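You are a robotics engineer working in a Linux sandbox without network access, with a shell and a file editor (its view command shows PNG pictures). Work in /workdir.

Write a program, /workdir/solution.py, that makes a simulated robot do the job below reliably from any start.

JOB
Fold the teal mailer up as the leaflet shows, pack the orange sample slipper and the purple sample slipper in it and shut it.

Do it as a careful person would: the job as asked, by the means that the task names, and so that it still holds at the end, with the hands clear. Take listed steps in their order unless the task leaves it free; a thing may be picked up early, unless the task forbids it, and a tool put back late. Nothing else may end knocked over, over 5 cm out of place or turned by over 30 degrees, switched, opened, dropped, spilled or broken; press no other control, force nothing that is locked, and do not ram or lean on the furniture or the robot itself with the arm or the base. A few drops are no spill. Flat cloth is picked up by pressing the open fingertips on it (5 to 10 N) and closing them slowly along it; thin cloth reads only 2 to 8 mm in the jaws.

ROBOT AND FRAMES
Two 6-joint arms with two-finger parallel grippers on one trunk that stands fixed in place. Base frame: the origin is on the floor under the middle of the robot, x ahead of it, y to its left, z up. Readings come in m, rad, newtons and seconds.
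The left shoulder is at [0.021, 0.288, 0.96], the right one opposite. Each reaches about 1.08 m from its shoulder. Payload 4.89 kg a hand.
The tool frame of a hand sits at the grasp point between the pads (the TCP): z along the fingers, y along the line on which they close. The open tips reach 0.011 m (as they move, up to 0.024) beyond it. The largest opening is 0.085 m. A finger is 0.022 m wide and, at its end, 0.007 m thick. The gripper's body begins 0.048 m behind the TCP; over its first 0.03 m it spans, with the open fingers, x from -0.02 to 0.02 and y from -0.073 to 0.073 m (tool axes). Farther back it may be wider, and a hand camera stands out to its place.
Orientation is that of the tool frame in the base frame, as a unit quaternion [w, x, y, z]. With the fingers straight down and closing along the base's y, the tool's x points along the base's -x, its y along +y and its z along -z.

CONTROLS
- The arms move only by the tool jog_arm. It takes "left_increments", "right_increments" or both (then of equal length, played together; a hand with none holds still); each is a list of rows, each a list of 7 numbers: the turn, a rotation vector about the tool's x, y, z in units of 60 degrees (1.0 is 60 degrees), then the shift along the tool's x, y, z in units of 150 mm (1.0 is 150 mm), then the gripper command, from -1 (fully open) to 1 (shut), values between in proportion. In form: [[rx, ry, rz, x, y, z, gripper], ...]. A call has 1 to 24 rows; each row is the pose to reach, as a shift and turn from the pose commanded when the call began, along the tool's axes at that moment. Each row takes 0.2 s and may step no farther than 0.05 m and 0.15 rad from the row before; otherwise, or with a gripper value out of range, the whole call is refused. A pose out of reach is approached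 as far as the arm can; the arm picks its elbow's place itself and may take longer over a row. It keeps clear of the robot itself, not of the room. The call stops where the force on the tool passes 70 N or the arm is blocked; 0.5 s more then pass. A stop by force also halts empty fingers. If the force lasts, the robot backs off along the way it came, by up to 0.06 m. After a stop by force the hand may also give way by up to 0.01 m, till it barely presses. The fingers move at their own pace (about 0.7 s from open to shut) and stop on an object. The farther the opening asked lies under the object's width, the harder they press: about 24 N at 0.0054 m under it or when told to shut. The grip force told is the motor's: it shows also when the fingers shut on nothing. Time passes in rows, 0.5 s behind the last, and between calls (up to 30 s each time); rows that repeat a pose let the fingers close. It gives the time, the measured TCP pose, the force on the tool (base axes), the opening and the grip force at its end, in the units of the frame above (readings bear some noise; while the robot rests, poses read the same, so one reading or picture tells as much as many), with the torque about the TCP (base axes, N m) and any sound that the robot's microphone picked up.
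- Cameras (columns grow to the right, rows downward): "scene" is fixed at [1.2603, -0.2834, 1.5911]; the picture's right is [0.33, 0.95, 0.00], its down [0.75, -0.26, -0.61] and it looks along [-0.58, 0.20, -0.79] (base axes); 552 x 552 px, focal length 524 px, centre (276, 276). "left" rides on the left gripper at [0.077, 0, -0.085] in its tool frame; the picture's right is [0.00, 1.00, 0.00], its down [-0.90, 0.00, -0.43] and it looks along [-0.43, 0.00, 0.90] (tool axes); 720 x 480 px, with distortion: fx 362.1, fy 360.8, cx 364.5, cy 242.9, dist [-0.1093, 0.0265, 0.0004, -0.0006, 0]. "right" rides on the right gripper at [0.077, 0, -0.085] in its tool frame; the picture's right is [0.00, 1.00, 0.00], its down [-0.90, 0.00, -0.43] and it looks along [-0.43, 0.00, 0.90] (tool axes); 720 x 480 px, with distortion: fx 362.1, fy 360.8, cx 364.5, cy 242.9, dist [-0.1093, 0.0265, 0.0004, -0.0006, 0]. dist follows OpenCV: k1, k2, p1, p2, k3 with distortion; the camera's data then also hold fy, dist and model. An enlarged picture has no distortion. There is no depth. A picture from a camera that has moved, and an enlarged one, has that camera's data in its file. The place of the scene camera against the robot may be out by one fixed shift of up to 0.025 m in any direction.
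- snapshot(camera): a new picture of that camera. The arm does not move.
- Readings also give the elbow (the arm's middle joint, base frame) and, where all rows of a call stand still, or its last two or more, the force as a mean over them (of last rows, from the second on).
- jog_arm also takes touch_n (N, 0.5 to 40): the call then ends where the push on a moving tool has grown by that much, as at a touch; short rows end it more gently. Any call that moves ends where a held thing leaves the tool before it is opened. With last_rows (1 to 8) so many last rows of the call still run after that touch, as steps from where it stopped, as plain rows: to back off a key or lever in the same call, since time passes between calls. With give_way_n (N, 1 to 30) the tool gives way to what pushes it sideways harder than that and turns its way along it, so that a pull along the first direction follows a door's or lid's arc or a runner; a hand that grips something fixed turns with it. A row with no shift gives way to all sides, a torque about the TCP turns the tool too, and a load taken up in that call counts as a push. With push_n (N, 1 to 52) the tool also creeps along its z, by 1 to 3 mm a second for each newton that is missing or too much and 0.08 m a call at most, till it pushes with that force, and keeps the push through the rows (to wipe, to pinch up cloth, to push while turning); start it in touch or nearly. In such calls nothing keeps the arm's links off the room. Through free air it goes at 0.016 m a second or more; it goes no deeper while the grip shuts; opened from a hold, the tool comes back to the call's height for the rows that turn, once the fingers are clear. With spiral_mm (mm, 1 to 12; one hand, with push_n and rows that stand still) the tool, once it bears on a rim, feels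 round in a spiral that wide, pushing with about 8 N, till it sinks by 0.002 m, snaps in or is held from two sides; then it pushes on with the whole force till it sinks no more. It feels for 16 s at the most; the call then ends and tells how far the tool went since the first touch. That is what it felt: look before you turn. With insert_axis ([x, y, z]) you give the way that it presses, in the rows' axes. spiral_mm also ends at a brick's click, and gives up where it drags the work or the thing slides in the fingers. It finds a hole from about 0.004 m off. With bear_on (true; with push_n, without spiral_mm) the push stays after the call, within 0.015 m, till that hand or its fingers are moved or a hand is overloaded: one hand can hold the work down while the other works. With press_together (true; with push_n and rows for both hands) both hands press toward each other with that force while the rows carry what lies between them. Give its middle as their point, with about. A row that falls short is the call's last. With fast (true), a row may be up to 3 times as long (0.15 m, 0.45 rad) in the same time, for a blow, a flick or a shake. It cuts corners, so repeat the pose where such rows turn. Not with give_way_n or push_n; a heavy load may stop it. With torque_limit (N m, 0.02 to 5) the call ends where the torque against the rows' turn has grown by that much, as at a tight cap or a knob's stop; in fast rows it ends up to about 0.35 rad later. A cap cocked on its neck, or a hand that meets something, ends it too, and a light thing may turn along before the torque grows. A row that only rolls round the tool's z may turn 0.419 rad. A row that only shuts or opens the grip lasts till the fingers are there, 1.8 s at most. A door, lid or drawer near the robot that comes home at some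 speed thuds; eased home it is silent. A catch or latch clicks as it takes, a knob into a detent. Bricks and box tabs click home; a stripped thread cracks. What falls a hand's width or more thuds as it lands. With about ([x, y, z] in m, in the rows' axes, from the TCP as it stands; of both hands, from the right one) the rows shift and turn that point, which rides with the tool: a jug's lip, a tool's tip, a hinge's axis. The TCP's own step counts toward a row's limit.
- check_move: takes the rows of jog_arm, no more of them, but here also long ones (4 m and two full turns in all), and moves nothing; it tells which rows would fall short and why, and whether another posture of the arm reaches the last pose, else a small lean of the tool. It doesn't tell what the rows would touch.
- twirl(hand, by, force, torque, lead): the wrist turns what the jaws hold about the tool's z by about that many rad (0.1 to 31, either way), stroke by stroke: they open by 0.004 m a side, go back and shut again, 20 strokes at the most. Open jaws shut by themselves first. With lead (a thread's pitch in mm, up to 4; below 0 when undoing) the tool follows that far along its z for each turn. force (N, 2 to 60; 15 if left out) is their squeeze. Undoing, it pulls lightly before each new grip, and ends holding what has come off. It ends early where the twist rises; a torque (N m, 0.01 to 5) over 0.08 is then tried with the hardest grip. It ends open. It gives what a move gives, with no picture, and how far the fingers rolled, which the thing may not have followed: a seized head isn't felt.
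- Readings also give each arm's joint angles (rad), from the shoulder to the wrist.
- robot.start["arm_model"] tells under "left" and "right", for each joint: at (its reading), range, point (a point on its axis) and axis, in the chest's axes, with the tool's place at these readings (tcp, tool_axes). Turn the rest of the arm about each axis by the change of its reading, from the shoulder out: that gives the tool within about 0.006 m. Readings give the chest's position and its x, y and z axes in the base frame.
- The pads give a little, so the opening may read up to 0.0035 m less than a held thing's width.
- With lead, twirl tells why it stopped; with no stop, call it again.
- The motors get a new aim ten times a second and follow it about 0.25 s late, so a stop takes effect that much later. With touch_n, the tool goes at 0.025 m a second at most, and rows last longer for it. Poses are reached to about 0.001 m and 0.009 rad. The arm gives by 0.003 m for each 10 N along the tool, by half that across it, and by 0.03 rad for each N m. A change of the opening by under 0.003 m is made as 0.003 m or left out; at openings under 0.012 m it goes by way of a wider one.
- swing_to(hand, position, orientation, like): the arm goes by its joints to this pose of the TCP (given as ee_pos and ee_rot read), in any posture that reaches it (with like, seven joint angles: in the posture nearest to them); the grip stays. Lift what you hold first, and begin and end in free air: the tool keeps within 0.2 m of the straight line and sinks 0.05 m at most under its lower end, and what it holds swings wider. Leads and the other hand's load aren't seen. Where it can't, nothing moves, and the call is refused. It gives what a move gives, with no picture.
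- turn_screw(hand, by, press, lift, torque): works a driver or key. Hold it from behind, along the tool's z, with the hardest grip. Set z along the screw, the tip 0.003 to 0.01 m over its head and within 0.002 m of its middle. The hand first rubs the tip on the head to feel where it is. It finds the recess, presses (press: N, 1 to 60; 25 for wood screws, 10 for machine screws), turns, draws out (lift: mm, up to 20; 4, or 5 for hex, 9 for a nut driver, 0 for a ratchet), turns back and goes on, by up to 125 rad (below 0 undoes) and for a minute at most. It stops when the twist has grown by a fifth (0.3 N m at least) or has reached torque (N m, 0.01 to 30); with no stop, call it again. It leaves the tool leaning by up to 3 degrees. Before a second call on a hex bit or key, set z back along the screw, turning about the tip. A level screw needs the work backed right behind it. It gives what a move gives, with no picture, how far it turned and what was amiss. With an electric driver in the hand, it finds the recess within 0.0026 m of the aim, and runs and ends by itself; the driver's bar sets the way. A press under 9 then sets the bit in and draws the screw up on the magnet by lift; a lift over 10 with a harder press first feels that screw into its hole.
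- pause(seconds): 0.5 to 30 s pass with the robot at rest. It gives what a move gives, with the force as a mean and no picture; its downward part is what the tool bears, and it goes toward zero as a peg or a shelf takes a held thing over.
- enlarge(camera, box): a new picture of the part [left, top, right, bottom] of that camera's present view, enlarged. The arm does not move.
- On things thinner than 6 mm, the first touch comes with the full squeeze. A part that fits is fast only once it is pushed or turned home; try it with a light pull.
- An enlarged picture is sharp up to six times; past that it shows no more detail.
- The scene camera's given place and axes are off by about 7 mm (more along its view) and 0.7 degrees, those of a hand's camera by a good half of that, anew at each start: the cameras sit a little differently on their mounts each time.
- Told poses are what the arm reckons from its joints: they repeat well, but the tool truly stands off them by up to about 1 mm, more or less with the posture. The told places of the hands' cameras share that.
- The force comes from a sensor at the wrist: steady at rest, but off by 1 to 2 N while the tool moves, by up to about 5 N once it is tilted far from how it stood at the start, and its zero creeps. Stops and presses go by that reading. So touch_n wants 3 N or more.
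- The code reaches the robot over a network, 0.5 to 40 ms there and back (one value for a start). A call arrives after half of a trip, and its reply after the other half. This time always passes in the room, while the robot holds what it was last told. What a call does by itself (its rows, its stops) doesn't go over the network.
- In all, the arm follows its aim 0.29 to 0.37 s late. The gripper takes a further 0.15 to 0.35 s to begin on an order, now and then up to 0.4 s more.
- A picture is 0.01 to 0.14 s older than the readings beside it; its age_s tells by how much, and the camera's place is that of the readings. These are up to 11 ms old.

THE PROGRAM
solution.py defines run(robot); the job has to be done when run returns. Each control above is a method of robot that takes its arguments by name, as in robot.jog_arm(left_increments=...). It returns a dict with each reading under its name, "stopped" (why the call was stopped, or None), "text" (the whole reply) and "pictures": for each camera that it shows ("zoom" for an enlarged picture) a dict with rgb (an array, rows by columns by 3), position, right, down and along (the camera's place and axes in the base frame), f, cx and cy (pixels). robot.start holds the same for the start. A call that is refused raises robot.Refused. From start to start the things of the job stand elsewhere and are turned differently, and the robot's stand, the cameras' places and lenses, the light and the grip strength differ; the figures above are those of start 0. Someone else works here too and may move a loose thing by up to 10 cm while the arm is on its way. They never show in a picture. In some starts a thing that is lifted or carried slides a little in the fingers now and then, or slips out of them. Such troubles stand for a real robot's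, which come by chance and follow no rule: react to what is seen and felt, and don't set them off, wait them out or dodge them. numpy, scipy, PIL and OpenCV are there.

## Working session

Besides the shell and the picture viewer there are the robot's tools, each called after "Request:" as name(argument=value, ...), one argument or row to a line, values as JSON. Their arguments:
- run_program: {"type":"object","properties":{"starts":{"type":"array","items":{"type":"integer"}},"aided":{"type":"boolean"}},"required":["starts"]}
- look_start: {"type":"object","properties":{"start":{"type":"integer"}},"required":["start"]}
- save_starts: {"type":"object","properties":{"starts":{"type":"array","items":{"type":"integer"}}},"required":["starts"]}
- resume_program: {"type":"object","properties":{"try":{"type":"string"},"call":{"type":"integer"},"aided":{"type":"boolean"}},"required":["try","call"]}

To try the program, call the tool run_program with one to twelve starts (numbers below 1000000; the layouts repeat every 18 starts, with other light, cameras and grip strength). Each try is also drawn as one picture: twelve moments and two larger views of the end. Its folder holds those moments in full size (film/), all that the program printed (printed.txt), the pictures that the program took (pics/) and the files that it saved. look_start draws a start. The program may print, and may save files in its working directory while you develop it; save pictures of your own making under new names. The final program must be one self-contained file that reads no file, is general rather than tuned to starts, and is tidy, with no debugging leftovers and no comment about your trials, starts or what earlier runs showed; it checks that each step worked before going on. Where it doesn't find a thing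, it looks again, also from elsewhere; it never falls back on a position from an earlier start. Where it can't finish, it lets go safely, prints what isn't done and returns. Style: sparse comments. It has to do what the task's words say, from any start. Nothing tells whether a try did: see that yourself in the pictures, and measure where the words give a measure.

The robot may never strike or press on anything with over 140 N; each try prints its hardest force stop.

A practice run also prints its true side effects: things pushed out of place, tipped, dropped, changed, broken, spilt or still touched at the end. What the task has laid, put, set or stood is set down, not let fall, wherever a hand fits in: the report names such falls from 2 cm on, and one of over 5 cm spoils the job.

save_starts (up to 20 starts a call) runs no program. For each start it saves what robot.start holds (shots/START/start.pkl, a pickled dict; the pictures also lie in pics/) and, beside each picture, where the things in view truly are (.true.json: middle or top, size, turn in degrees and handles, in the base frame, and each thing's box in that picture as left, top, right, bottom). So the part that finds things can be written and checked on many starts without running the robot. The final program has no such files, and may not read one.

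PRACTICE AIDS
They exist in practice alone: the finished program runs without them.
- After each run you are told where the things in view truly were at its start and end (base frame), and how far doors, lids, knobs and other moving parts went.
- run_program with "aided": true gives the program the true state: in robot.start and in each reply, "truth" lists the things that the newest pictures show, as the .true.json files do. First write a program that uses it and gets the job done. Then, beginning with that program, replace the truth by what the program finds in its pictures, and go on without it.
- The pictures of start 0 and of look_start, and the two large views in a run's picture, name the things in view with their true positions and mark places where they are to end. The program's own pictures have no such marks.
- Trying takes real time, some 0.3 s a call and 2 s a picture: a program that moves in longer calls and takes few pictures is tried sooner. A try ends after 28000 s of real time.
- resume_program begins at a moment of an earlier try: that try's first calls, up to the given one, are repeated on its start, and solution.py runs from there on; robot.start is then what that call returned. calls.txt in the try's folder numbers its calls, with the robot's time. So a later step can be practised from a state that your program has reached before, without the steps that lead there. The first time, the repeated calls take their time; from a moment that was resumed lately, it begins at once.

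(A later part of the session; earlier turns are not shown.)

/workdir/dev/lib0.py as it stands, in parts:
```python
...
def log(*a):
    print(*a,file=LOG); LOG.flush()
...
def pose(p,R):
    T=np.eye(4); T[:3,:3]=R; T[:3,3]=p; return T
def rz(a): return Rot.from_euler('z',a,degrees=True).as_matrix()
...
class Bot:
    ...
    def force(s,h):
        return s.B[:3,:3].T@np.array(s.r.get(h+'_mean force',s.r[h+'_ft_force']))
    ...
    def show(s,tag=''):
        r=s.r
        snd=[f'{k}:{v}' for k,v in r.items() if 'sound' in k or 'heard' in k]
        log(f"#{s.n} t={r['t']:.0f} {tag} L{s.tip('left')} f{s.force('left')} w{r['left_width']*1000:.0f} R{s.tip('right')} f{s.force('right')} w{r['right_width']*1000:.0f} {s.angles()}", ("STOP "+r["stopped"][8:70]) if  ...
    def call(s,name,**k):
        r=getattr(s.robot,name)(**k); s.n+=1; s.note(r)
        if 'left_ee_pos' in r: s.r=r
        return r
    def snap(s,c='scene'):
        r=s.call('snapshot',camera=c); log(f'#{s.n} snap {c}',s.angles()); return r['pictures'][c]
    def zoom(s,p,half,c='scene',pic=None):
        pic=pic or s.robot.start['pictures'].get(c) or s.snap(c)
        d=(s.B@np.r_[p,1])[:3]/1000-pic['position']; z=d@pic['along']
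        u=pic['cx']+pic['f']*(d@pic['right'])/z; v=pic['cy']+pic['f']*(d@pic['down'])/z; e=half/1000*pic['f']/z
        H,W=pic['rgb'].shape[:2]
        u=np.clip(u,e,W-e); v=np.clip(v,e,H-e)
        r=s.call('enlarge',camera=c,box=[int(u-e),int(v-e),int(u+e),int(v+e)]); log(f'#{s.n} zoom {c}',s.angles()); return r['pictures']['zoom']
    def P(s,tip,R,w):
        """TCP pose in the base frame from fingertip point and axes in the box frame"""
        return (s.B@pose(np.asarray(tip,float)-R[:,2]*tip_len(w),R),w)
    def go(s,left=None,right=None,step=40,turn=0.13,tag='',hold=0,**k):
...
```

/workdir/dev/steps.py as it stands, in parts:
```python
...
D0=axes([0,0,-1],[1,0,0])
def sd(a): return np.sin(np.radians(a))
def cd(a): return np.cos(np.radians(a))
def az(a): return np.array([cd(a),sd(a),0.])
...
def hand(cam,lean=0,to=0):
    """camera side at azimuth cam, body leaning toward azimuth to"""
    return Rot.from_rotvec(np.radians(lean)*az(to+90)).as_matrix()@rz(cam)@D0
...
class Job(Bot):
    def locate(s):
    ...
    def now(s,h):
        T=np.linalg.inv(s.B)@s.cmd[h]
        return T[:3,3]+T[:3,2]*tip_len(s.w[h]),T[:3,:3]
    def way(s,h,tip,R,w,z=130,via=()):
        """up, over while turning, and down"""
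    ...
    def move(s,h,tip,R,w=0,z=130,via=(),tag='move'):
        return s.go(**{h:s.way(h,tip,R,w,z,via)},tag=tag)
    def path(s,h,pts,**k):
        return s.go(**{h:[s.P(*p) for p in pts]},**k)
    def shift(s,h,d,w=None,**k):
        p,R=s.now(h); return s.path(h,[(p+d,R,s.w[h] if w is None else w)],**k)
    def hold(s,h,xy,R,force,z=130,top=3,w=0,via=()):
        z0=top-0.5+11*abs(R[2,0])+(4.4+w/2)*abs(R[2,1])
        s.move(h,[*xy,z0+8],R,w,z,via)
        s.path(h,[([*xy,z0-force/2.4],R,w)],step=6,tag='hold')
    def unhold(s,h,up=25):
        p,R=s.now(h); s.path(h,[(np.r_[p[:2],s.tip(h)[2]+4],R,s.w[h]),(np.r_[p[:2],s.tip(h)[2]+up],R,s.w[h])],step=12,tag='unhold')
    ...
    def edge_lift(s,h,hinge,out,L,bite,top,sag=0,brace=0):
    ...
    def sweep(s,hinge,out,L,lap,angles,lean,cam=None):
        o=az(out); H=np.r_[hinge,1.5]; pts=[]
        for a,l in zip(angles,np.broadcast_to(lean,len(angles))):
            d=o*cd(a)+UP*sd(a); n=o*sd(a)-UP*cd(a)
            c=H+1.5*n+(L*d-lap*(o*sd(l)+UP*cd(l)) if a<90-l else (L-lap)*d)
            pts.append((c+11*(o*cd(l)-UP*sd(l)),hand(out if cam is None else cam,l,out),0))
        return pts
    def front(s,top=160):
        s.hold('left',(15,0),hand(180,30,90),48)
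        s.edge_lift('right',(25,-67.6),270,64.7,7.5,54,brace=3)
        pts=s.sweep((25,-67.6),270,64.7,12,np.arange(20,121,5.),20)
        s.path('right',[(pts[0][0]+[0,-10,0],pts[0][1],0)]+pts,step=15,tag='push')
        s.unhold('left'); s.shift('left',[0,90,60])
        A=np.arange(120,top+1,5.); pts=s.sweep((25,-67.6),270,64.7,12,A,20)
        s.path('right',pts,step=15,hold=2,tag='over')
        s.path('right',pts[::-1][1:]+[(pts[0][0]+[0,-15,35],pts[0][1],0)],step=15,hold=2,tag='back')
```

View /workdir/pics/t.png

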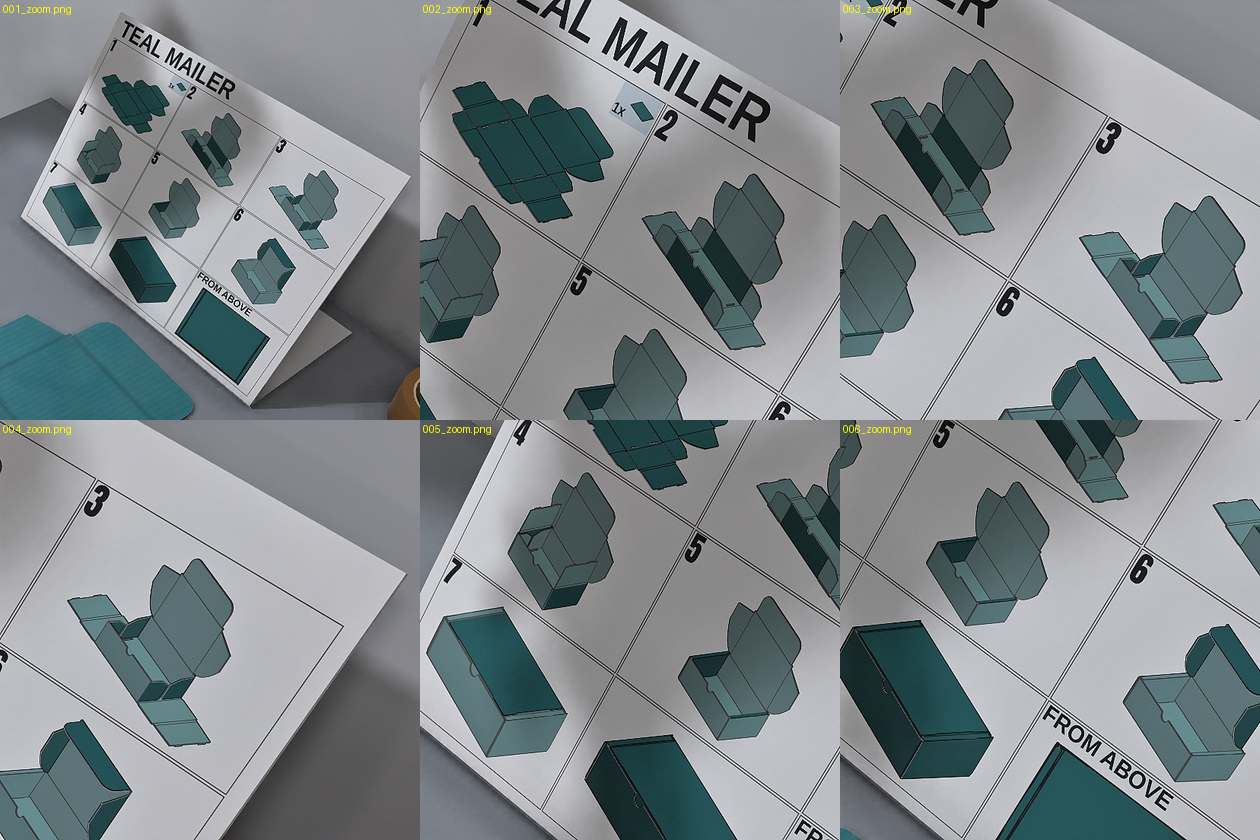

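```bash
cd /workdir; python3 - <<'E'
s=open('dev/steps.py').read()
i=s.index("    def front(s,top=160):")
s=s[:i]+'''    def drag2(s,goal,yaw,pts={'left':(0,230),'right':(0,-105)},force=18):
        Rw=rz(180)@D0
        for h,p in pts.items(): s.hold(h,p,s.B[:3,:3].T@Rw,force)
        a=np.degrees(np.arctan2(s.B[1,0],s.B[0,0])); B0=s.B; way={h:[] for h in pts}; P={h:s.now(h)[0] for h in pts}
        for f in np.linspace(0,1,13)[1:]:
            s.B=pose(B0[:3,3]*(1-f)+np.r_[goal,740]*f,rz(a*(1-f)+yaw*f))
            for h in pts: way[h].append(s.P(P[h],s.B[:3,:3].T@Rw,0))
        s.go(**way,step=12,turn=0.06,tag='drag',hold=2)
        for h in pts: s.unhold(h,60)
    def front(s,top=158):
        s.hold('left',(15,-10),hand(180,30,90),48)
        s.edge_lift('right',(25,-67.6),270,64.7,7.5,54,brace=3)
        s.unhold('left',12); s.hold('left',(0,28),hand(180,30,90),38,z=15)
        pts=s.sweep((35,-67.6),270,64.7,12,np.arange(20,top+1,6.),20)
        s.path('right',[(pts[0][0]+[0,-10,0],pts[0][1],0)]+pts,step=15,hold=2,tag='push')
        s.path('right',pts[:9:-1]+[(pts[9][0]+[0,-15,35],pts[0][1],0)],step=15,hold=2,tag='back')
        s.unhold('left',60)
    def back(s,top=158):
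        s.move('left',[30,340,60],hand(90))
        s.hold('right',(160,-15),hand(0,30,0),45)
        h='left'; R=hand(90); x=40
        s.path(h,[([x,339,8],R,0)])
        s.path(h,[([x,322+d,-0.8],R,0) for d in (17,11,8)],step=4,hold=1,tag='bite')
        for A in (np.arange(2,21,2.),np.arange(22,41,3.),np.arange(43,62,3.)):
            pts=[]
            for a in A:
                r=254.4-3-5*min(1,a/25)**2
                pts.append(([x,67.6+11+r*cd(a),r*sd(a)-0.8-6*min(1,max(0,a-25)/20)],R,0))
            s.path(h,pts,step=15,hold=2,tag='lift')
'''
open('dev/steps.py','w').write(s)
E
cat > solution.py <<'E'
import sys; sys.path.insert(0,'/workdir/dev')
from steps import *
def run(robot):
    b=Job(robot); b.locate()
    b.drag2((610,60),-45); b.snap(); b.locate()
    b.front(); b.zoom([0,0,50],250); b.locate()
    b.back(); b.zoom([0,100,50],300)
E
```

```text
(no output)
```

Request:
run_program(
  starts=[4],
  aided=true,
)

```text
start 4: the program ran to its end; ended at 79 s after 32 calls; force stops 0; side effects: gift box right roll is still touched; picture: runs/013_start4/film.png
truly, at the start (base frame, m): teal mailer middle [0.698, 0.018, 0.741], turned -5.0 degrees; orange sample slipper middle [0.366, -0.021, 0.761], turned -50.0 degrees; teal mailer inside top [0.698, 0.022, 0.743], turned -5.0 degrees; purple sample slipper middle [0.955, 0.184, 0.761], turned -9.0 degrees; teal mailer left lid wing middle [0.6, 0.226, 0.741], turned to 0.0 degrees (shut 90.0, open 0.0); teal mailer lid middle [0.713, 0.215, 0.741], turned to -0.0 degrees (shut 90.0, open 0.0); teal mailer left back ear middle [0.578, 0.126, 0.741], turned to 0.0 degrees (shut 90.0, open 0.0); teal mailer tuck flap middle [0.721, 0.31, 0.741], turned to -0.0 degrees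 (shut 90.0, open 0.0); teal mailer back wall middle [0.706, 0.117, 0.741], turned to -0.0 degrees (shut 90.0, open 0.0); mailer leaflet middle [0.656, 0.509, 0.873], turned 12.0 degrees; teal mailer left front ear middle [0.562, -0.071, 0.741], turned to -0.0 degrees (shut 90.0, open 0.0); teal mailer right lid wing middle [0.827, 0.208, 0.741], turned to 0.0 degrees (shut 90.0, open 0.0); teal mailer left outer wall middle [0.565, 0.028, 0.741], turned to 0.0 degrees (shut 90.0, open 0.0); teal mailer left wall top middle [0.529, 0.031, 0.741], turned to 0.0 degrees (shut 90.0, open 0.0); teal mailer front wall middle [0.69, -0.082, 0.741], turned to 0.0 degrees (shut 90.0, open 0.0); teal mailer left inner wall middle [0.494, 0.034, 0.741], turned to 0.0 degrees (shut 90.0, open 0.0)
truly, at the end (base frame, m): teal mailer middle [0.64, 0.037, 0.743], turned -31.0 degrees; orange sample slipper middle [0.366, -0.021, 0.761], turned -50.0 degrees; teal mailer inside top [0.642, 0.04, 0.745], turned -31.0 degrees; purple sample slipper middle [0.955, 0.184, 0.761], turned -9.0 degrees; teal mailer right wall top middle [0.784, -0.052, 0.741], turned to 1.3 degrees (shut 90.0, open 0.0); teal mailer right inner wall middle [0.814, -0.07, 0.742], turned to 0.3 degrees (shut 90.0, open 0.0); teal mailer right outer wall middle [0.753, -0.033, 0.742], turned to -1.4 degrees (shut 90.0, open 0.0); teal mailer right front ear middle [0.704, -0.1, 0.772], turned to -17.2 degrees (shut 90.0, open 0.0); teal mailer right back ear middle [0.8, 0.054, 0.742], turned to 0.0 degrees (shut 90.0, open 0.0); teal mailer front wall middle [0.601, -0.026, 0.775], turned to 79.0 degrees (shut 90.0, open 0.0); teal mailer back wall middle [0.692, 0.122, 0.742], turned to -1.3 degrees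 (shut 90.0, open 0.0); teal mailer right lid wing middle [0.841, 0.147, 0.749], turned to 0.1 degrees (shut 90.0, open 0.0); teal mailer lid middle [0.743, 0.206, 0.748], turned to 7.3 degrees (shut 90.0, open 0.0); teal mailer tuck flap middle [0.792, 0.286, 0.758], turned to 0.5 degrees (shut 90.0, open 0.0); teal mailer left lid wing middle [0.647, 0.266, 0.749], turned to 0.1 degrees (shut 90.0, open 0.0); teal mailer left back ear middle [0.582, 0.188, 0.742], turned to 0.0 degrees (shut 90.0, open 0.0)
truly, parts that move: teal mailer left lid wing turns from 90 (shut) to 0 (open) degrees: 0 at the start, 0 to 0.1 on the way, 0.1 at the end; teal mailer lid turns from 90 (shut) to 0 (open) degrees: -0 at the start, -0 to 15 on the way, 7.3 at the end; teal mailer left back ear turns from 90 (shut) to 0 (open) degrees: 0 at the start, 0 to 0 on the way, 0 at the end; teal mailer tuck flap turns from 90 (shut) to 0 (open) degrees: -0 at the start, -0 to 6.8 on the way, 0.5 at the end; teal mailer back wall turns from 90 (shut) to 0 (open) degrees: -0 at the start, -1.3 to 7 on the way, -1.3 at the end; teal mailer left front ear turns from 90 (shut) to 0 (open) degrees: -0 at the start, -35.7 to -0 on the way, -17.2 at the end; teal mailer right lid wing turns from 90 (shut) to 0 (open) degrees: 0 at the start, 0 to 0.1 on the way, 0.1 at the end; teal mailer left outer wall turns from 90 (shut) to 0 (open) degrees: 0 at the start, 0 to 0.1 on the way, 0.1 at the end
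```

```bash
cd /workdir; cat $(ls -d runs/* | tail -1)/log.txt | cut -c1-250
```

```text
located [697.5  17.7] -4.7
#1 t=3 move L[ -0.5 230.4  10.9] f[-0.1  0.1  0. ] w0 R[-144.2 -182.6  325.6] f[ 0.  -0.1 -0.1] w85  | box [0.4 0.3 1. ] yaw -5.0 tilt 0 
#2 t=4 hold L[ -0.5 230.7   2.2] f[-5.2  0.5 15.8] w0 R[-144.6 -182.8  325.8] f[ 0.4  0.  -0.3] w85  | box [0.4 0.3 2. ] yaw -5.0 tilt 0 
#3 t=8 move L[ -0.5 230.6   2.2] f[-5.2  1.1 16.3] w0 R[   0.2 -104.6   10.7] f[ 0.2 -0.3  0.2] w0  | box [0.4 0.3 2. ] yaw -5.0 tilt 0 
#4 t=9 hold L[ -0.5 230.6   2.2] f[-4.3  0.5 15.6] w0 R[   0.  -104.8    2.5] f[-2.9 -1.8 14.8] w0  | box [0.4 0.3 2. ] yaw -5.0 tilt 0 
#5 t=14 drag L[ -1.3 231.8   2.2] f[-6.1  1.  14.6] w0 R[   3.9 -102.3    2.3] f[ 8.3  0.5 15.6] w0  | box [38.2  5.7  2. ] yaw -32.0 tilt 0 
#6 t=15 drag L[ -1.3 231.7   2.2] f[-6.3  1.  14.8] w0 R[   3.8 -102.4    2.3] f[ 8.   0.8 15.7] w0  | box [38.2  5.7  2. ] yaw -32.0 tilt 0 
#7 t=17 unhold L[ -0.2 229.7  61.9] f[-0.7  0.1 -0.4] w0 R[   3.1 -102.6    2.5] f[ 6.4  1.  15.4] w0  | box [36.8  5.7  2. ] yaw -32.0 tilt 0 
#8 t=19 unhold L[ -0.1 230.   61.6] f[-0.6  0.1 -0.4] w0 R[  -0.1 -104.7   62.6] f[ 0.1  0.  -0.2] w0  | box [35.4  4.2  2. ] yaw -32.0 tilt 0 
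#9 snap scene  | box [35.4  4.2  2. ] yaw -32.0 tilt 0
located [638.   38.1] -32.3
#10 t=22 move L[ 14.5 -10.   12.5] f[ 1.7  1.1 -0.3] w0 R[-58.5 -98.5  62.6] f[ 0.3 -0.3 -0.8] w0  | box [ 0.1 -0.   2. ] yaw -32.0 tilt 0 
#11 t=24 hold L[14.4 -9.8  2.8] f[-11.4  -3.3  42.9] w0 R[-59.3 -98.8  63.1] f[ 0.4  0.1 -0.5] w0  | box [ 0.1 -0.   1. ] yaw -32.0 tilt 0 
#12 t=29 move L[14.5 -9.8  2.8] f[-11.1  -3.   42.6] w0 R[  24.8 -148.7    8.3] f[ 0.  -0.2 -0.1] w0  | box [ 0.1 -0.   1. ] yaw -32.0 tilt 0 
#13 t=31 bite L[15.1 -8.   2.7] f[-9.8  7.5 41.4] w0 R[  25.7 -141.3   -0.1] f[  0.6 -17.7   5.3] w0  | box [1.2 1.9 1. ] yaw -32.0 tilt 0 
#14 t=36 lift L[15.2 -7.9  2.7] f[-9.7  7.7 41.2] w0 R[  25.6 -117.9   50.3] f[  1.  -11.6   7.1] w0 F=51 | box [1.2 1.9 1. ] yaw -32.0 tilt 0 
#15 t=37 let go L[15.3 -8.   2.7] f[-10.4   7.3  41.8] w0 R[  25.2 -155.8   48. ] f[ 0.1  0.3 -0.4] w0 F=22 | box [1.2 1.9 1. ] yaw -32.0 tilt 0 
#16 t=38 unhold L[ 14.6 -13.3  14.5] f[ 1.4  1.1 -1.5] w0 R[  25.8 -155.3   47.1] f[ 0.2  0.2 -0.2] w0 F=22 | box [ 0.6 -0.9  2. ] yaw -32.0 tilt 0 
#17 t=40 move L[-0.3 28.8 12.8] f[ 1.2  0.3 -0.8] w0 R[  25.9 -155.3   47.1] f[ 0.1  0.2 -0.7] w0 F=22 | box [ 0.6 -0.9  2. ] yaw -32.0 tilt 0 
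#18 t=42 hold L[-0.3 28.6  3. ] f[-7.7 -2.8 32. ] w0 R[  25. -156.   48.] f[-0.   0.2 -0.2] w0 F=22 | box [ 0.6 -0.9  1. ] yaw -32.0 tilt 0 
#19 t=47 push L[-0.  28.7  3. ] f[-6.6 -2.1 31.7] w0 R[ 35.2 -39.3  34.8] f[-0.7 -7.1  2.8] w0 F=137 lfe=-4 rfe=-4 | box [ 1.4 -0.3  1. ] yaw -32.0 tilt 0 
#20 t=49 push L[ 0.5 29.6  2.9] f[-4.8  0.1 31.4] w0 R[ 35.8 -30.8  25.4] f[ -2.3 -13.5  14.5] w0 F=150 lfe=-36 rfe=-36 | box [1.7 1.  1. ] yaw -32.0 tilt 0 
#21 t=53 back L[ 0.6 29.7  2.9] f[-5.5 -0.2 32.3] w0 R[  35.1 -108.2   83. ] f[-0.1 -0.5 -0.3] w0 F=79 lfe=-17 rfe=-17 | box [1.7 1.  1. ] yaw -32.0 tilt 0 
#22 t=55 unhold L[-0.4 28.3 62.7] f[ 2.   0.8 -1.5] w0 R[  35.7 -107.8   82.2] f[-0.1 -0.3 -0.2] w0 F=79 lfe=-17 rfe=-17 | box [1.7 1.  2. ] yaw -32.0 tilt 0 
#23 zoom scene F=79 lfe=-17 rfe=-17 | box [1.7 1.  2. ] yaw -32.0 tilt 0
located [639.6  38. ] -31.8
#24 t=60 move L[ 29.7 340.3  60.6] f[-0.5 -0.2  0. ] w0 R[  33.3 -109.    82.2] f[-0.1 -0.2 -0.1] w0 F=79 lfe=-17 rfe=-17 | box [0.3 0.2 2. ] yaw -32.0 tilt 0 
#25 t=65 move L[ 29.6 340.2  60.3] f[-0.2 -0.1  0.2] w0 R[159.7 -14.4  16.3] f[-0.2 -0.5 -0.2] w0 F=79 rfe=-17 | box [0.3 0.2 2. ] yaw -32.0 tilt 0 
#26 t=67 hold L[ 29.  339.9  61.2] f[-0.1 -0.4  0.2] w0 R[159.6 -14.6   7.5] f[-8.7 -8.4 38.7] w0 F=79 rfe=-17 | box [0.3 0.2 2. ] yaw -32.0 tilt 0 
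#27 t=69  L[ 40.1 339.3   8.4] f[-0.3 -0.2 -0.2] w0 R[159.6 -14.6   7.5] f[-8.9 -8.4 38.9] w0 F=79 rfe=-17 | box [0.3 0.2 2. ] yaw -32.0 tilt 0 
#28 t=71 bite L[ 39.1 333.7   0.1] f[-1.4  7.8 -0.4] w0 R[160.  -14.6   7.5] f[-8.  -8.6 38.8] w0 F=79 rfe=-17 | box [ 0.9 -0.6  2. ] yaw -32.0 tilt 0 
#29 t=74 lift L[ 38.5 316.2  85.6] f[-3.2 10.3  2.6] w0 R[160.2 -14.6   7.5] f[-7.3 -8.3 38.4] w0 F=79 B=7 rfe=-17 Lid=15 Tk=7 | box [ 0.9 -0.6  2. ] yaw -32.0 tilt 0 
#30 t=77 lift L[ 39.9 267.9 152.9] f[-0.5 -0.1 -0.7] w0 R[160.2 -14.5   7.5] f[-7.3 -7.9 38.3] w0 F=79 B=-1 rfe=-17 rO=-1 rT=1 Lid=7 | box [ 0.9 -0.6  3. ] yaw -31.0 tilt 0 
#31 t=79 lift L[ 40.1 198.3 209. ] f[-0.5 -0.  -0.4] w0 R[160.3 -14.5   7.5] f[-7.2 -7.8 38.4] w0 F=79 B=-1 rfe=-17 rO=-1 rT=1 Lid=7 | box [ 0.9 -0.6  3. ] yaw -31.0 tilt 0 
#32 zoom scene F=79 B=-1 rfe=-17 rO=-1 rT=1 Lid=7 | box [ 0.9 -0.6  3. ] yaw -31.0 tilt 0
```

```bash
cd /workdir; python3 - <<'E'
s=open('dev/steps.py').read()
i=s.index("    def back(s,top=158):")
s=s[:i]+'''    def back(s):
        h='left'; R=hand(180); L=217
        s.move(h,[-110,67.6+L,10],R)
        s.hold('right',(25,0),hand(0,15,0),48)
        s.path(h,[([-83.3-d,67.6+L,-0.8],R,0) for d in (17,11,7.5)],step=4,hold=1,tag='bite')
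        for A in (np.arange(2,21,2.),np.arange(22,41,3.),np.arange(43,101,3.)):
            pts=[]
            for a in A:
                r=L-1.5*min(1,a/25)**2
                pts.append(([-83.3-7.5+2*min(1,a/40),67.6+r*cd(a),r*sd(a)-0.8],R,0))
            s.path(h,pts,step=15,hold=2,tag='lift')
        s.path(h,[([-83.3-5.5,67.6+r*cd(a),r*sd(a)-0.8],R,0) for a in np.arange(95,49,-5.)],step=20)
        s.shift(h,[-30,0,0])
    def back2(s):
        s.unhold('right',60); s.hold('right',(160,-15),hand(0,30,0),35)
        h='left'
        pts=s.sweep((20,67.6),90,254.4,20,np.arange(40,151,5.),20,cam=90)
        s.move(h,pts[0][0]+[0,15,0],pts[0][1],z=230)
        s.path(h,pts,step=25,hold=2,tag='push')
        s.path(h,pts[:4:-1],step=30,hold=2,tag='back')
'''
open('dev/steps.py','w').write(s)
E
cat > solution.py <<'E'
import sys; sys.path.insert(0,'/workdir/dev')
from steps import *
def run(robot):
    b=Job(robot); b.snap(); b.locate()
    b.back(); b.zoom([0,100,50],300)
    b.back2(); b.zoom([0,100,50],300)
E
```

```text
(no output)
```

Request:
resume_program(
  try="013_start4",
  call=22,
  aided=true,
)

```text
start 4: the program ran to its end; ended at 105 s after 21 calls; force stops 0; side effects: gift box right roll is still touched; picture: runs/014_start4/film.png
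truly, at the start (base frame, m): teal mailer middle [0.698, 0.018, 0.741], turned -5.0 degrees; orange sample slipper middle [0.366, -0.021, 0.761], turned -50.0 degrees; teal mailer inside top [0.698, 0.022, 0.743], turned -5.0 degrees; purple sample slipper middle [0.955, 0.184, 0.761], turned -9.0 degrees; teal mailer left lid wing middle [0.6, 0.226, 0.741], turned to 0.0 degrees (shut 90.0, open 0.0); teal mailer lid middle [0.713, 0.215, 0.741], turned to -0.0 degrees (shut 90.0, open 0.0); teal mailer left back ear middle [0.578, 0.126, 0.741], turned to 0.0 degrees (shut 90.0, open 0.0); teal mailer tuck flap middle [0.721, 0.31, 0.741], turned to -0.0 degrees (shut 90.0, open 0.0); teal mailer back wall middle [0.706, 0.117, 0.741], turned to -0.0 degrees (shut 90.0, open 0.0); mailer leaflet middle [0.656, 0.509, 0.873], turned 12.0 degrees; teal mailer left front ear middle [0.562, -0.071, 0.741], turned to -0.0 degrees (shut 90.0, open 0.0); teal mailer right lid wing middle [0.827, 0.208, 0.741], turned to 0.0 degrees (shut 90.0, open 0.0); teal mailer left outer wall middle [0.565, 0.028, 0.741], turned to 0.0 degrees (shut 90.0, open 0.0); teal mailer left wall top middle [0.529, 0.031, 0.741], turned to 0.0 degrees (shut 90.0, open 0.0); teal mailer front wall middle [0.69, -0.082, 0.741], turned to 0.0 degrees (shut 90.0, open 0.0); teal mailer left inner wall middle [0.494, 0.034, 0.741], turned to 0.0 degrees (shut 90.0, open 0.0)
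truly, at the end (base frame, m): teal mailer middle [0.641, 0.038, 0.742], turned -33.0 degrees; orange sample slipper middle [0.366, -0.021, 0.761], turned -50.0 degrees; teal mailer inside top [0.643, 0.042, 0.743], turned -33.0 degrees; purple sample slipper middle [0.955, 0.184, 0.761], turned -9.0 degrees; teal mailer right wall top middle [0.783, -0.053, 0.741], turned to 0.0 degrees (shut 90.0, open 0.0); teal mailer right inner wall middle [0.813, -0.072, 0.741], turned to 0.0 degrees (shut 90.0, open 0.0); teal mailer right outer wall middle [0.753, -0.034, 0.741], turned to -0.0 degrees (shut 90.0, open 0.0); teal mailer right front ear middle [0.703, -0.099, 0.77], turned to -17.2 degrees (shut 90.0, open 0.0); teal mailer right back ear middle [0.802, 0.053, 0.742], turned to 0.0 degrees (shut 90.0, open 0.0); teal mailer front wall middle [0.601, -0.024, 0.773], turned to 79.0 degrees (shut 90.0, open 0.0); teal mailer back wall middle [0.695, 0.123, 0.742], turned to 0.2 degrees (shut 90.0, open 0.0); teal mailer right lid wing middle [0.844, 0.146, 0.742], turned to -0.0 degrees (shut 90.0, open 0.0); teal mailer lid middle [0.748, 0.206, 0.742], turned to -0.3 degrees (shut 90.0, open 0.0); teal mailer tuck flap middle [0.799, 0.285, 0.742], turned to 0.6 degrees (shut 90.0, open 0.0); teal mailer left lid wing middle [0.652, 0.268, 0.742], turned to 0.0 degrees (shut 90.0, open 0.0); teal mailer left back ear middle [0.586, 0.19, 0.742], turned to 0.0 degrees (shut 90.0, open 0.0)
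truly, parts that move: teal mailer left lid wing turns from 90 (shut) to 0 (open) degrees: 0 at the start, 0 to 0.1 on the way, 0 at the end; teal mailer lid turns from 90 (shut) to 0 (open) degrees: -0 at the start, -0.3 to -0 on the way, -0.3 at the end; teal mailer left back ear turns from 90 (shut) to 0 (open) degrees: 0 at the start, 0 to 0 on the way, 0 at the end; teal mailer tuck flap turns from 90 (shut) to 0 (open) degrees: -0 at the start, -0 to 0.6 on the way, 0.6 at the end; teal mailer back wall turns from 90 (shut) to 0 (open) degrees: -0 at the start, -0 to 0.2 on the way, 0.2 at the end; teal mailer left front ear turns from 90 (shut) to 0 (open) degrees: -0 at the start, -35.7 to -0 on the way, -17.2 at the end; teal mailer right lid wing turns from 90 (shut) to 0 (open) degrees: 0 at the start, 0 to 0.1 on the way, -0 at the end; teal mailer left outer wall turns from 90 (shut) to 0 (open) degrees: 0 at the start, 0 to 0.1 on the way, 0 at the end
```

```bash
cd /workdir; cat $(ls -d runs/* | tail -1)/log.txt | cut -c1-250
```

```text
#1 snap scene F=79 lfe=-17 rfe=-17 | box [640.  38. 742.] yaw -32.0 tilt 0
located [639.6  38. ] -31.8
#2 t=59 move L[-110.7  284.7   10.5] f[ 0.1 -0.   0. ] w0 R[  33.4 -109.3   82.3] f[ 0.2 -0.3 -0.2] w0 F=79 lfe=-17 rfe=-17 | box [0.3 0.2 2. ] yaw -32.0 tilt 0 
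#3 t=63 move L[-110.7  284.9    9.9] f[-0.3  0.3 -0.2] w0 R[25.5 -0.4 13.4] f[ 0.  -0.6  0.3] w0 F=79 rfe=-17 | box [0.3 0.2 2. ] yaw -32.0 tilt 0 
#4 t=65 hold L[-111.3  284.3   10.7] f[-0.2  0.3 -0.1] w0 R[25.6 -0.2  4.7] f[ -6.2 -11.2  41.2] w0 F=79 rfe=-17 | box [0.3 0.2 1. ] yaw -32.0 tilt 0 
#5 t=67 bite L[-93.1 285.2  -0.2] f[-5.5  1.8  0.7] w0 R[26.1  0.3  4.5] f[ -5.3 -10.1  40.8] w0 F=79 lfe=-17 rfe=-17 | box [1.2 0.7 1. ] yaw -32.0 tilt 0 
#6 t=71 lift L[-90.6 270.9  72.6] f[-0.1 -0.3 -0.1] w0 R[26.5  0.7  4.5] f[-4.6 -8.9 40.6] w0 F=79 lfe=-17 rfe=-17 Tk=1 | box [0.7 1.6 1. ] yaw -33.0 tilt 0 
#7 t=74 lift L[-88.9 233.4 137.1] f[-0.1 -0.  -0.8] w0 R[26.5  0.7  4.5] f[-4.4 -8.8 40.5] w0 F=79 lfe=-17 rfe=-17 | box [0.7 1.6 1. ] yaw -33.0 tilt 0 
#8 t=79 lift L[-89.1  30.6 211.4] f[-0.5 -0.2 -0.4] w0 R[26.6  0.8  4.8] f[-4.3 -8.5 40.5] w0 F=79 lfe=-17 rfe=-17 | box [0.7 1.6 1. ] yaw -33.0 tilt 0 
#9 t=82  L[-89.4 206.3 164. ] f[-0.3 -0.7 -0.4] w0 R[26.6  0.8  4.8] f[-4.1 -8.7 40.8] w0 F=79 lfe=-17 rfe=-17 | box [0.7 1.6 1. ] yaw -33.0 tilt 0 
#10 t=82  L[-119.5  206.2  164.1] f[-0.1  0.1 -0.4] w0 R[26.6  0.9  4.8] f[-4.4 -8.1 40.3] w0 F=79 lfe=-17 rfe=-17 | box [0.7 1.6 1. ] yaw -33.0 tilt 0 
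#11 snap scene F=79 lfe=-17 rfe=-17 | box [0.7 1.6 1. ] yaw -33.0 tilt 0
#12 zoom scene F=79 lfe=-17 rfe=-17 | box [0.7 1.6 1. ] yaw -33.0 tilt 0
#13 t=86 unhold L[-118.6  206.9  163.4] f[-0.2  0.1 -0.2] w0 R[23.9 -0.1 64.7] f[ 0.4 -0.  -0.8] w0 F=79 lfe=-17 rfe=-17 | box [1.2 0.7 2. ] yaw -33.0 tilt 0 
#14 t=88 move L[-118.4  206.9  163.5] f[-0.4 -0.7  0.2] w0 R[159.6 -15.9  16.2] f[-0.4 -0.3  0.1] w0 F=79 rfe=-17 Tk=1 | box [1.2 0.7 2. ] yaw -33.0 tilt 0 
#15 t=90 hold L[-119.1  206.3  164. ] f[-0.2 -0.2  0.1] w0 R[159.4 -15.9   7.5] f[-6.  -6.1 29.9] w0 F=79 rfe=-17 Tk=1 | box [1.2 0.7 2. ] yaw -33.0 tilt 0 
#16 t=94 move L[ 19.7 282.2 140.7] f[ 1.1  0.5 -0.4] w0 R[159.5 -15.9   7.5] f[-6.  -5.9 30.1] w0 F=79 rfe=-17 Tk=1 | box [1.2 0.7 2. ] yaw -33.0 tilt 0 
#17 t=100 push L[  20.5 -123.8  116.5] f[ 0.6  1.  -0.6] w0 R[159.5 -15.9   7.5] f[-6.2 -6.2 30. ] w0 F=79 lfe=-17 rfe=-17 | box [1.2 0.7 2. ] yaw -33.0 tilt 0 
#18 t=100 push L[  20.5 -123.7  116.6] f[ 0.7  1.2 -0.8] w0 R[159.5 -15.9   7.5] f[-6.1 -6.  29.9] w0 F=79 lfe=-17 rfe=-17 | box [1.2 0.7 2. ] yaw -33.0 tilt 0 
#19 t=105 back L[ 20.  180.3 208.7] f[ 1.2  1.1 -0.9] w0 R[159.6 -15.7   7.5] f[-6. -6. 30.] w0 F=79 rfe=-17 Tk=1 | box [1.2 0.7 2. ] yaw -33.0 tilt 0 
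#20 snap scene F=79 rfe=-17 Tk=1 | box [1.2 0.7 2. ] yaw -33.0 tilt 0
#21 zoom scene F=79 rfe=-17 Tk=1 | box [1.2 0.7 2. ] yaw -33.0 tilt 0
```

```bash
cd /workdir; python3 - <<'E'
s=open('dev/steps.py').read()
s=s.replace("""        s.path(h,[([*xy,z0-force/2.4],R,w)],step=6,tag='hold')
""","""        zero=s.force(h)
        s.path(h,[([*xy,z0-0.6*force/2.4],R,w)],step=6,tag='hold')
        f=s.force(h)-zero; g=force/max(f[2],5)
        s.shift(h,np.r_[f[:2]*min(g,2)/3,(f[2]-force)/2.0],step=6,tag='hold')
        for i in range(3):
            f=s.force(h)-zero
            if np.hypot(*f[:2])<2 and abs(f[2]-force)<0.12*force+1: break
            s.shift(h,np.r_[f[:2]/3,(f[2]-force)/2.2],step=6,tag='hold')
""")
open('dev/steps.py','w').write(s)
E
cat > solution.py <<'E'
import sys; sys.path.insert(0,'/workdir/dev')
from steps import *
def run(robot):
    s=Job(robot); s.snap(); s.locate()
    h='left'; R=hand(180); L=217
    s.move(h,[-110,67.6+L,10],R)
    s.hold('right',(25,0),hand(0,15,0),45)
    s.path(h,[([-83.3-d,67.6+L,-0.8],R,0) for d in (17,13)],step=4,hold=1,tag='near')
    z=s.force(h); d=13
    while (z-s.force(h))[0]<5 and d>3:
        d-=1; s.path(h,[([-83.3-d,67.6+L,-0.8],R,0)],tag='bite')
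    s.call('pause',seconds=2); s.show('pause')
    for a in (0.3,0.6,1,2,4,8,12,16,20,25,30,40):
        r=L-1.5*min(1,a/25)**2
        s.path(h,[([-83.3-d,67.6+r*cd(a),r*sd(a)-0.8],R,0)],step=4,tag=f'lift {a}')
E
```

```text
(no output)
```

Request:
resume_program(
  try="013_start4",
  call=22,
  aided=true,
)

```text
start 4: the program ran to its end; ended at 93 s after 24 calls; force stops 0; side effects: gift box is still touched; picture: runs/015_start4/film.png
truly, at the start (base frame, m): teal mailer middle [0.698, 0.018, 0.741], turned -5.0 degrees; orange sample slipper middle [0.366, -0.021, 0.761], turned -50.0 degrees; teal mailer inside top [0.698, 0.022, 0.743], turned -5.0 degrees; purple sample slipper middle [0.955, 0.184, 0.761], turned -9.0 degrees; teal mailer left lid wing middle [0.6, 0.226, 0.741], turned to 0.0 degrees (shut 90.0, open 0.0); teal mailer lid middle [0.713, 0.215, 0.741], turned to -0.0 degrees (shut 90.0, open 0.0); teal mailer left back ear middle [0.578, 0.126, 0.741], turned to 0.0 degrees (shut 90.0, open 0.0); teal mailer tuck flap middle [0.721, 0.31, 0.741], turned to -0.0 degrees (shut 90.0, open 0.0); teal mailer back wall middle [0.706, 0.117, 0.741], turned to -0.0 degrees (shut 90.0, open 0.0); mailer leaflet middle [0.656, 0.509, 0.873], turned 12.0 degrees; teal mailer left front ear middle [0.562, -0.071, 0.741], turned to -0.0 degrees (shut 90.0, open 0.0); teal mailer right lid wing middle [0.827, 0.208, 0.741], turned to 0.0 degrees (shut 90.0, open 0.0); teal mailer left outer wall middle [0.565, 0.028, 0.741], turned to 0.0 degrees (shut 90.0, open 0.0); teal mailer left wall top middle [0.529, 0.031, 0.741], turned to 0.0 degrees (shut 90.0, open 0.0); teal mailer front wall middle [0.69, -0.082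, 0.741], turned to 0.0 degrees (shut 90.0, open 0.0); teal mailer left inner wall middle [0.494, 0.034, 0.741], turned to 0.0 degrees (shut 90.0, open 0.0)
truly, at the end (base frame, m): teal mailer middle [0.64, 0.038, 0.741], turned -32.0 degrees; orange sample slipper middle [0.366, -0.021, 0.761], turned -50.0 degrees; teal mailer inside top [0.642, 0.041, 0.743], turned -32.0 degrees; purple sample slipper middle [0.955, 0.184, 0.761], turned -9.0 degrees; teal mailer front wall middle [0.601, -0.024, 0.773], turned to 79.1 degrees (shut 90.0, open 0.0); teal mailer right outer wall middle [0.753, -0.033, 0.742], turned to 0.1 degrees (shut 90.0, open 0.0); teal mailer back wall middle [0.693, 0.123, 0.742], turned to 0.2 degrees (shut 90.0, open 0.0); teal mailer right front ear middle [0.703, -0.099, 0.77], turned to -17.2 degrees (shut 90.0, open 0.0); teal mailer right wall top middle [0.783, -0.052, 0.742], turned to -0.0 degrees (shut 90.0, open 0.0); teal mailer right back ear middle [0.801, 0.053, 0.742], turned to 0.0 degrees (shut 90.0, open 0.0); teal mailer left lid wing middle [0.65, 0.268, 0.742], turned to 0.1 degrees (shut 90.0, open 0.0); teal mailer left outer wall middle [0.527, 0.109, 0.742], turned to 0.1 degrees (shut 90.0, open 0.0); teal mailer right inner wall middle [0.813, -0.071, 0.742], turned to -0.0 degrees (shut 90.0, open 0.0); teal mailer left front ear middle [0.489, 0.036, 0.77], turned to -17.2 degrees (shut 90.0, open 0.0); teal mailer lid middle [0.746, 0.206, 0.742], turned to -0.3 degrees (shut 90.0, open 0.0); teal mailer left back ear middle [0.584, 0.19, 0.742], turned to 0.0 degrees (shut 90.0, open 0.0)
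truly, parts that move: teal mailer left lid wing turns from 90 (shut) to 0 (open) degrees: 0 at the start, 0 to 0.1 on the way, 0.1 at the end; teal mailer lid turns from 90 (shut) to 0 (open) degrees: -0 at the start, -0.3 to 5.8 on the way, -0.3 at the end; teal mailer left back ear turns from 90 (shut) to 0 (open) degrees: 0 at the start, 0 to 0 on the way, 0 at the end; teal mailer tuck flap turns from 90 (shut) to 0 (open) degrees: -0 at the start, -0 to 0.3 on the way, 0.3 at the end; teal mailer back wall turns from 90 (shut) to 0 (open) degrees: -0 at the start, -0 to 7.7 on the way, 0.2 at the end; teal mailer left front ear turns from 90 (shut) to 0 (open) degrees: -0 at the start, -17.2 to -0 on the way, -17.2 at the end; teal mailer right lid wing turns from 90 (shut) to 0 (open) degrees: 0 at the start, 0 to 0 on the way, 0 at the end; teal mailer left outer wall turns from 90 (shut) to 0 (open) degrees: 0 at the start, 0 to 0.1 on the way, 0.1 at the end
```

```bash
cd /workdir; cat $(ls -d runs/* | tail -1)/log.txt | cut -c1-250 | sed 's/F=79//; s/[lr]fe=-17//g; s/tilt 0//'
```

```text
#1 snap scene    | box [640.  38. 742.] yaw -32.0 
located [639.6  38. ] -31.8
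#2 t=59 move L[-110.5  284.4   10.5] f[0.  0.5 0.1] w0 R[  33.4 -109.3   82.5] f[ 0.4 -0.1 -0.1] w0    | box [0.3 0.2 2. ] yaw -32.0  
#3 t=64 move L[-110.7  284.5    9.9] f[-0.2 -0.  -0.4] w0 R[24.7 -0.1 13.7] f[ 0.1 -0.3 -0.2] w0   | box [0.3 0.2 2. ] yaw -32.0  
#4 t=66 hold L[-111.1  284.3   10.4] f[-0.5  0.2 -0.5] w0 R[24.7 -0.7  5.1] f[-3.8 -5.6 21.7] w0   | box [0.3 0.2 1. ] yaw -32.0  
#5 t=67 hold L[-111.3  284.    10.5] f[-0.6  0.1 -0.4] w0 R[24.7 -0.7  4.7] f[-0.3 -3.3 43.1] w0   | box [0.3 0.2 1. ] yaw -32.0  
#6 t=68 hold L[-111.3  284.    10.5] f[-0.2  0.1 -0.5] w0 R[24.7 -0.8  4.7] f[-1.4 -0.6 44.6] w0   | box [0.3 0.2 1. ] yaw -32.0  
#7 t=71 near L[-96.9 284.4  -0.4] f[-1.3 -0.1  0.9] w0 R[24.7 -0.7  4.7] f[-1.2 -0.7 44.7] w0    | box [0.3 0.2 1. ] yaw -32.0  
#8 t=72 bite L[-95.5 284.7  -0.3] f[-0.8  0.4  0.8] w0 R[24.7 -0.7  4.7] f[-1.1 -0.5 44.6] w0    | box [0.3 0.2 1. ] yaw -32.0  
#9 t=72 bite L[-95.3 284.7  -0.3] f[-1.6  0.8  0.8] w0 R[24.7 -0.7  4.7] f[-1.3 -0.6 44.5] w0    | box [0.3 0.2 1. ] yaw -32.0  
#10 t=73 bite L[-95.3 284.7  -0.3] f[-4.8 -0.   1.6] w0 R[24.7 -0.7  4.7] f[-0.9 -0.3 44.5] w0    | box [0.3 0.2 1. ] yaw -32.0  
#11 t=74 bite L[-94.9 284.8  -0.3] f[-6.5 -0.5  2.1] w0 R[24.8 -0.7  4.7] f[-0.5 -0.3 44.5] w0    | box [0.3 0.2 1. ] yaw -32.0  
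#12 t=77 pause L[-94.6 284.9  -0.4] f[-6.1 -0.2  1.9] w0 R[24.9 -0.7  4.7] f[-0.8 -0.2 44.3] w0    | box [0.3 0.2 1. ] yaw -32.0  
#13 t=78 lift 0.3 L[-94.6 284.9  -0.2] f[-5.2  2.2 -0.4] w0 R[24.9 -0.7  4.7] f[-0.7 -0.7 44.6] w0    | box [0.3 0.2 1. ] yaw -32.0  
#14 t=78 lift 0.6 L[-94.4 284.6   0.9] f[-4.7  0.2 -0.3] w0 R[24.9 -0.7  4.7] f[-0.7 -0.1 44.5] w0    | box [0.3 0.2 1. ] yaw -32.0  
#15 t=79 lift 1 L[-94.5 284.8   2.3] f[-5.6  2.2 -0.9] w0 R[24.9 -0.7  4.7] f[-0.5 -0.5 44.6] w0    | box [0.3 0.2 1. ] yaw -32.0  
#16 t=80 lift 2 L[-94.4 284.5   6.3] f[-4.9  1.5 -1.2] w0 R[24.9 -0.7  4.7] f[-0.7 -0.2 44.6] w0  B=1   Lid=1 | box [0.3 0.2 1. ] yaw -32.0  
#17 t=81 lift 4 L[-94.2 284.1  13.6] f[-5.4  0.9 -0.4] w0 R[24.9 -0.7  4.7] f[-0.7 -0.4 44. ] w0  B=2   Lid=2 | box [0.3 0.2 1. ] yaw -32.0  
#18 t=83 lift 8 L[-93.8 282.8  28.4] f[-4.8  0.9 -1.4] w0 R[25.  -0.7  4.7] f[-0.3 -0.2 44.5] w0  B=5   Lid=4 | box [0.3 0.2 1. ] yaw -32.0  
#19 t=84 lift 12 L[-93.7 279.7  43.8] f[-3.3  1.1 -0.8] w0 R[25.  -0.7  4.7] f[-0.6  0.1 44.3] w0  B=8   Lid=6 | box [0.3 0.2 1. ] yaw -32.0  
#20 t=86 lift 16 L[-92.2 276.   58.8] f[-0.8  0.3 -0.5] w0 R[25.  -0.7  4.7] f[-0.8 -0.5 44.4] w0    | box [0.3 0.2 1. ] yaw -32.0  
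#21 t=87 lift 20 L[-92.8 271.1  72.6] f[-0.1  0.  -0.4] w0 R[25.  -0.7  4.7] f[-0.5 -0.1 44.7] w0    | box [0.3 0.2 1. ] yaw -32.0  
#22 t=89 lift 25 L[-92.5 263.3  90.3] f[-0.3  0.3  0.1] w0 R[25.  -0.7  4.7] f[-0.5 -0.5 44.3] w0    | box [0.3 0.2 1. ] yaw -32.0  
#23 t=91 lift 30 L[-92.4 254.3 106.3] f[-0.5 -0.1 -0.6] w0 R[25.  -0.7  4.7] f[-0.7 -0.2 44.4] w0    | box [0.3 0.2 1. ] yaw -32.0  
#24 t=93 lift 40 L[-92.5 233.  137.4] f[-0.5  0.4 -0.5] w0 R[25.  -0.7  4.7] f[-0.8 -0.3 44.3] w0    | box [0.3 0.2 1. ] yaw -32.0  
```

```bash
cd /workdir; python3 - <<'E'
s=open('dev/steps.py').read()
i=s.index("    def back(s):"); j=s.index("    def back2(s):")
s=s[:i]+'''    def bite(s,h,p,o,R,force):
        """creep against an edge; returns the point commanded"""
        s.path(h,[(p+o*d,R,0) for d in (17,13.5)],step=4,hold=1,tag='near')
        z=s.force(h); d=13.5; f=0
        while f<force and d>2:
            d-=1.5 if f<force-3 else 1; s.path(h,[(p+o*d,R,0)],tag='bite'); f=(s.force(h)-z)@o
        return p+o*d
    def back(s):
        h='left'; R=hand(180); L=217
        s.move(h,[-110,67.6+L,10],R)
        s.hold('right',(25,0),hand(0,15,0),48)
        x=s.bite(h,np.array([-83.3,67.6+L,-0.8]),az(180),R,5)[0]
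        for A in (np.arange(2,31,2.),np.arange(33,96,3.)):
            pts=[]
            for a in A:
                r=L-1.5*min(1,a/25)**2
                pts.append(([x+4*min(1,a/24),67.6+r*cd(a),r*sd(a)-0.8],R,0))
            s.path(h,pts,step=15,tag='lift')
        s.path(h,[([x+2,67.6+r*cd(a),r*sd(a)-0.8],R,0) for a in np.arange(90,44,-5.)],step=25)
        s.shift(h,[-30,0,0])
'''+s[j:]
open('dev/steps.py','w').write(s)
E
cat > solution.py <<'E'
import sys; sys.path.insert(0,'/workdir/dev')
from steps import *
def run(robot):
    b=Job(robot); b.snap(); b.locate()
    b.back(); b.zoom([0,100,50],300); b.locate()
    b.back2(); b.zoom([0,100,50],300)
E
cat > dev/l.sh <<'E'
#!/bin/bash
cat $(ls -d /workdir/runs/* | tail -1)/log.txt | sed 's/tilt 0//; s/  */ /g; s/\[ /[/g' | grep -v "${1:-^$}" | cut -c1-250
E
chmod +x dev/l.sh
```

```text
(no output)
```

Request:
resume_program(
  try="013_start4",
  call=22,
  aided=true,
)

```text
start 4: the program ran to its end; ended at 109 s after 27 calls; force stops 0; side effects: gift box right roll is still touched; gift box right inner is still touched; picture: runs/016_start4/film.png
truly, at the start (base frame, m): teal mailer middle [0.698, 0.018, 0.741], turned -5.0 degrees; orange sample slipper middle [0.366, -0.021, 0.761], turned -50.0 degrees; teal mailer inside top [0.698, 0.022, 0.743], turned -5.0 degrees; purple sample slipper middle [0.955, 0.184, 0.761], turned -9.0 degrees; teal mailer left lid wing middle [0.6, 0.226, 0.741], turned to 0.0 degrees (shut 90.0, open 0.0); teal mailer lid middle [0.713, 0.215, 0.741], turned to -0.0 degrees (shut 90.0, open 0.0); teal mailer left back ear middle [0.578, 0.126, 0.741], turned to 0.0 degrees (shut 90.0, open 0.0); teal mailer tuck flap middle [0.721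, 0.31, 0.741], turned to -0.0 degrees (shut 90.0, open 0.0); teal mailer back wall middle [0.706, 0.117, 0.741], turned to -0.0 degrees (shut 90.0, open 0.0); mailer leaflet middle [0.656, 0.509, 0.873], turned 12.0 degrees; teal mailer left front ear middle [0.562, -0.071, 0.741], turned to -0.0 degrees (shut 90.0, open 0.0); teal mailer right lid wing middle [0.827, 0.208, 0.741], turned to 0.0 degrees (shut 90.0, open 0.0); teal mailer left outer wall middle [0.565, 0.028, 0.741], turned to 0.0 degrees (shut 90.0, open 0.0); teal mailer left wall top middle [0.529, 0.031, 0.741], turned to 0.0 degrees (shut 90.0, open 0.0); teal mailer front wall middle [0.69, -0.082, 0.741], turned to 0.0 degrees (shut 90.0, open 0.0); teal mailer left inner wall middle [0.494, 0.034, 0.741], turned to 0.0 degrees (shut 90.0, open 0.0)
truly, at the end (base frame, m): teal mailer middle [0.637, 0.037, 0.742], turned -33.0 degrees; orange sample slipper middle [0.366, -0.021, 0.761], turned -50.0 degrees; teal mailer inside top [0.64, 0.04, 0.743], turned -33.0 degrees; purple sample slipper middle [0.955, 0.184, 0.761], turned -9.0 degrees; teal mailer right wall top middle [0.78, -0.055, 0.741], turned to -0.3 degrees (shut 90.0, open 0.0); teal mailer right inner wall middle [0.809, -0.074, 0.741], turned to 0.4 degrees (shut 90.0, open 0.0); teal mailer right outer wall middle [0.749, -0.036, 0.742], turned to -0.0 degrees (shut 90.0, open 0.0); teal mailer right front ear middle [0.699, -0.101, 0.77], turned to -17.2 degrees (shut 90.0, open 0.0); teal mailer right back ear middle [0.798, 0.05, 0.742], turned to 0.0 degrees (shut 90.0, open 0.0); teal mailer front wall middle [0.597, -0.025, 0.773], turned to 79.0 degrees (shut 90.0, open 0.0); teal mailer back wall middle [0.692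, 0.121, 0.742], turned to 0.0 degrees (shut 90.0, open 0.0); teal mailer right lid wing middle [0.842, 0.143, 0.742], turned to -0.0 degrees (shut 90.0, open 0.0); teal mailer lid middle [0.745, 0.204, 0.742], turned to -0.1 degrees (shut 90.0, open 0.0); teal mailer tuck flap middle [0.797, 0.283, 0.742], turned to 0.9 degrees (shut 90.0, open 0.0); teal mailer left lid wing middle [0.651, 0.267, 0.742], turned to -0.0 degrees (shut 90.0, open 0.0); teal mailer left back ear middle [0.584, 0.189, 0.742], turned to 0.0 degrees (shut 90.0, open 0.0)
truly, parts that move: teal mailer left lid wing turns from 90 (shut) to 0 (open) degrees: 0 at the start, 0 to 0.1 on the way, -0 at the end; teal mailer lid turns from 90 (shut) to 0 (open) degrees: -0 at the start, -0.2 to -0 on the way, -0.1 at the end; teal mailer left back ear turns from 90 (shut) to 0 (open) degrees: 0 at the start, 0 to 0 on the way, 0 at the end; teal mailer tuck flap turns from 90 (shut) to 0 (open) degrees: -0 at the start, -0 to 0.9 on the way, 0.9 at the end; teal mailer back wall turns from 90 (shut) to 0 (open) degrees: -0 at the start, -0 to 0.1 on the way, 0 at the end; teal mailer left front ear turns from 90 (shut) to 0 (open) degrees: -0 at the start, -17.2 to -0 on the way, -17.2 at the end; teal mailer right lid wing turns from 90 (shut) to 0 (open) degrees: 0 at the start, 0 to 0 on the way, -0 at the end; teal mailer left outer wall turns from 90 (shut) to 0 (open) degrees: 0 at the start, 0 to 0.1 on the way, 0.1 at the end
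```

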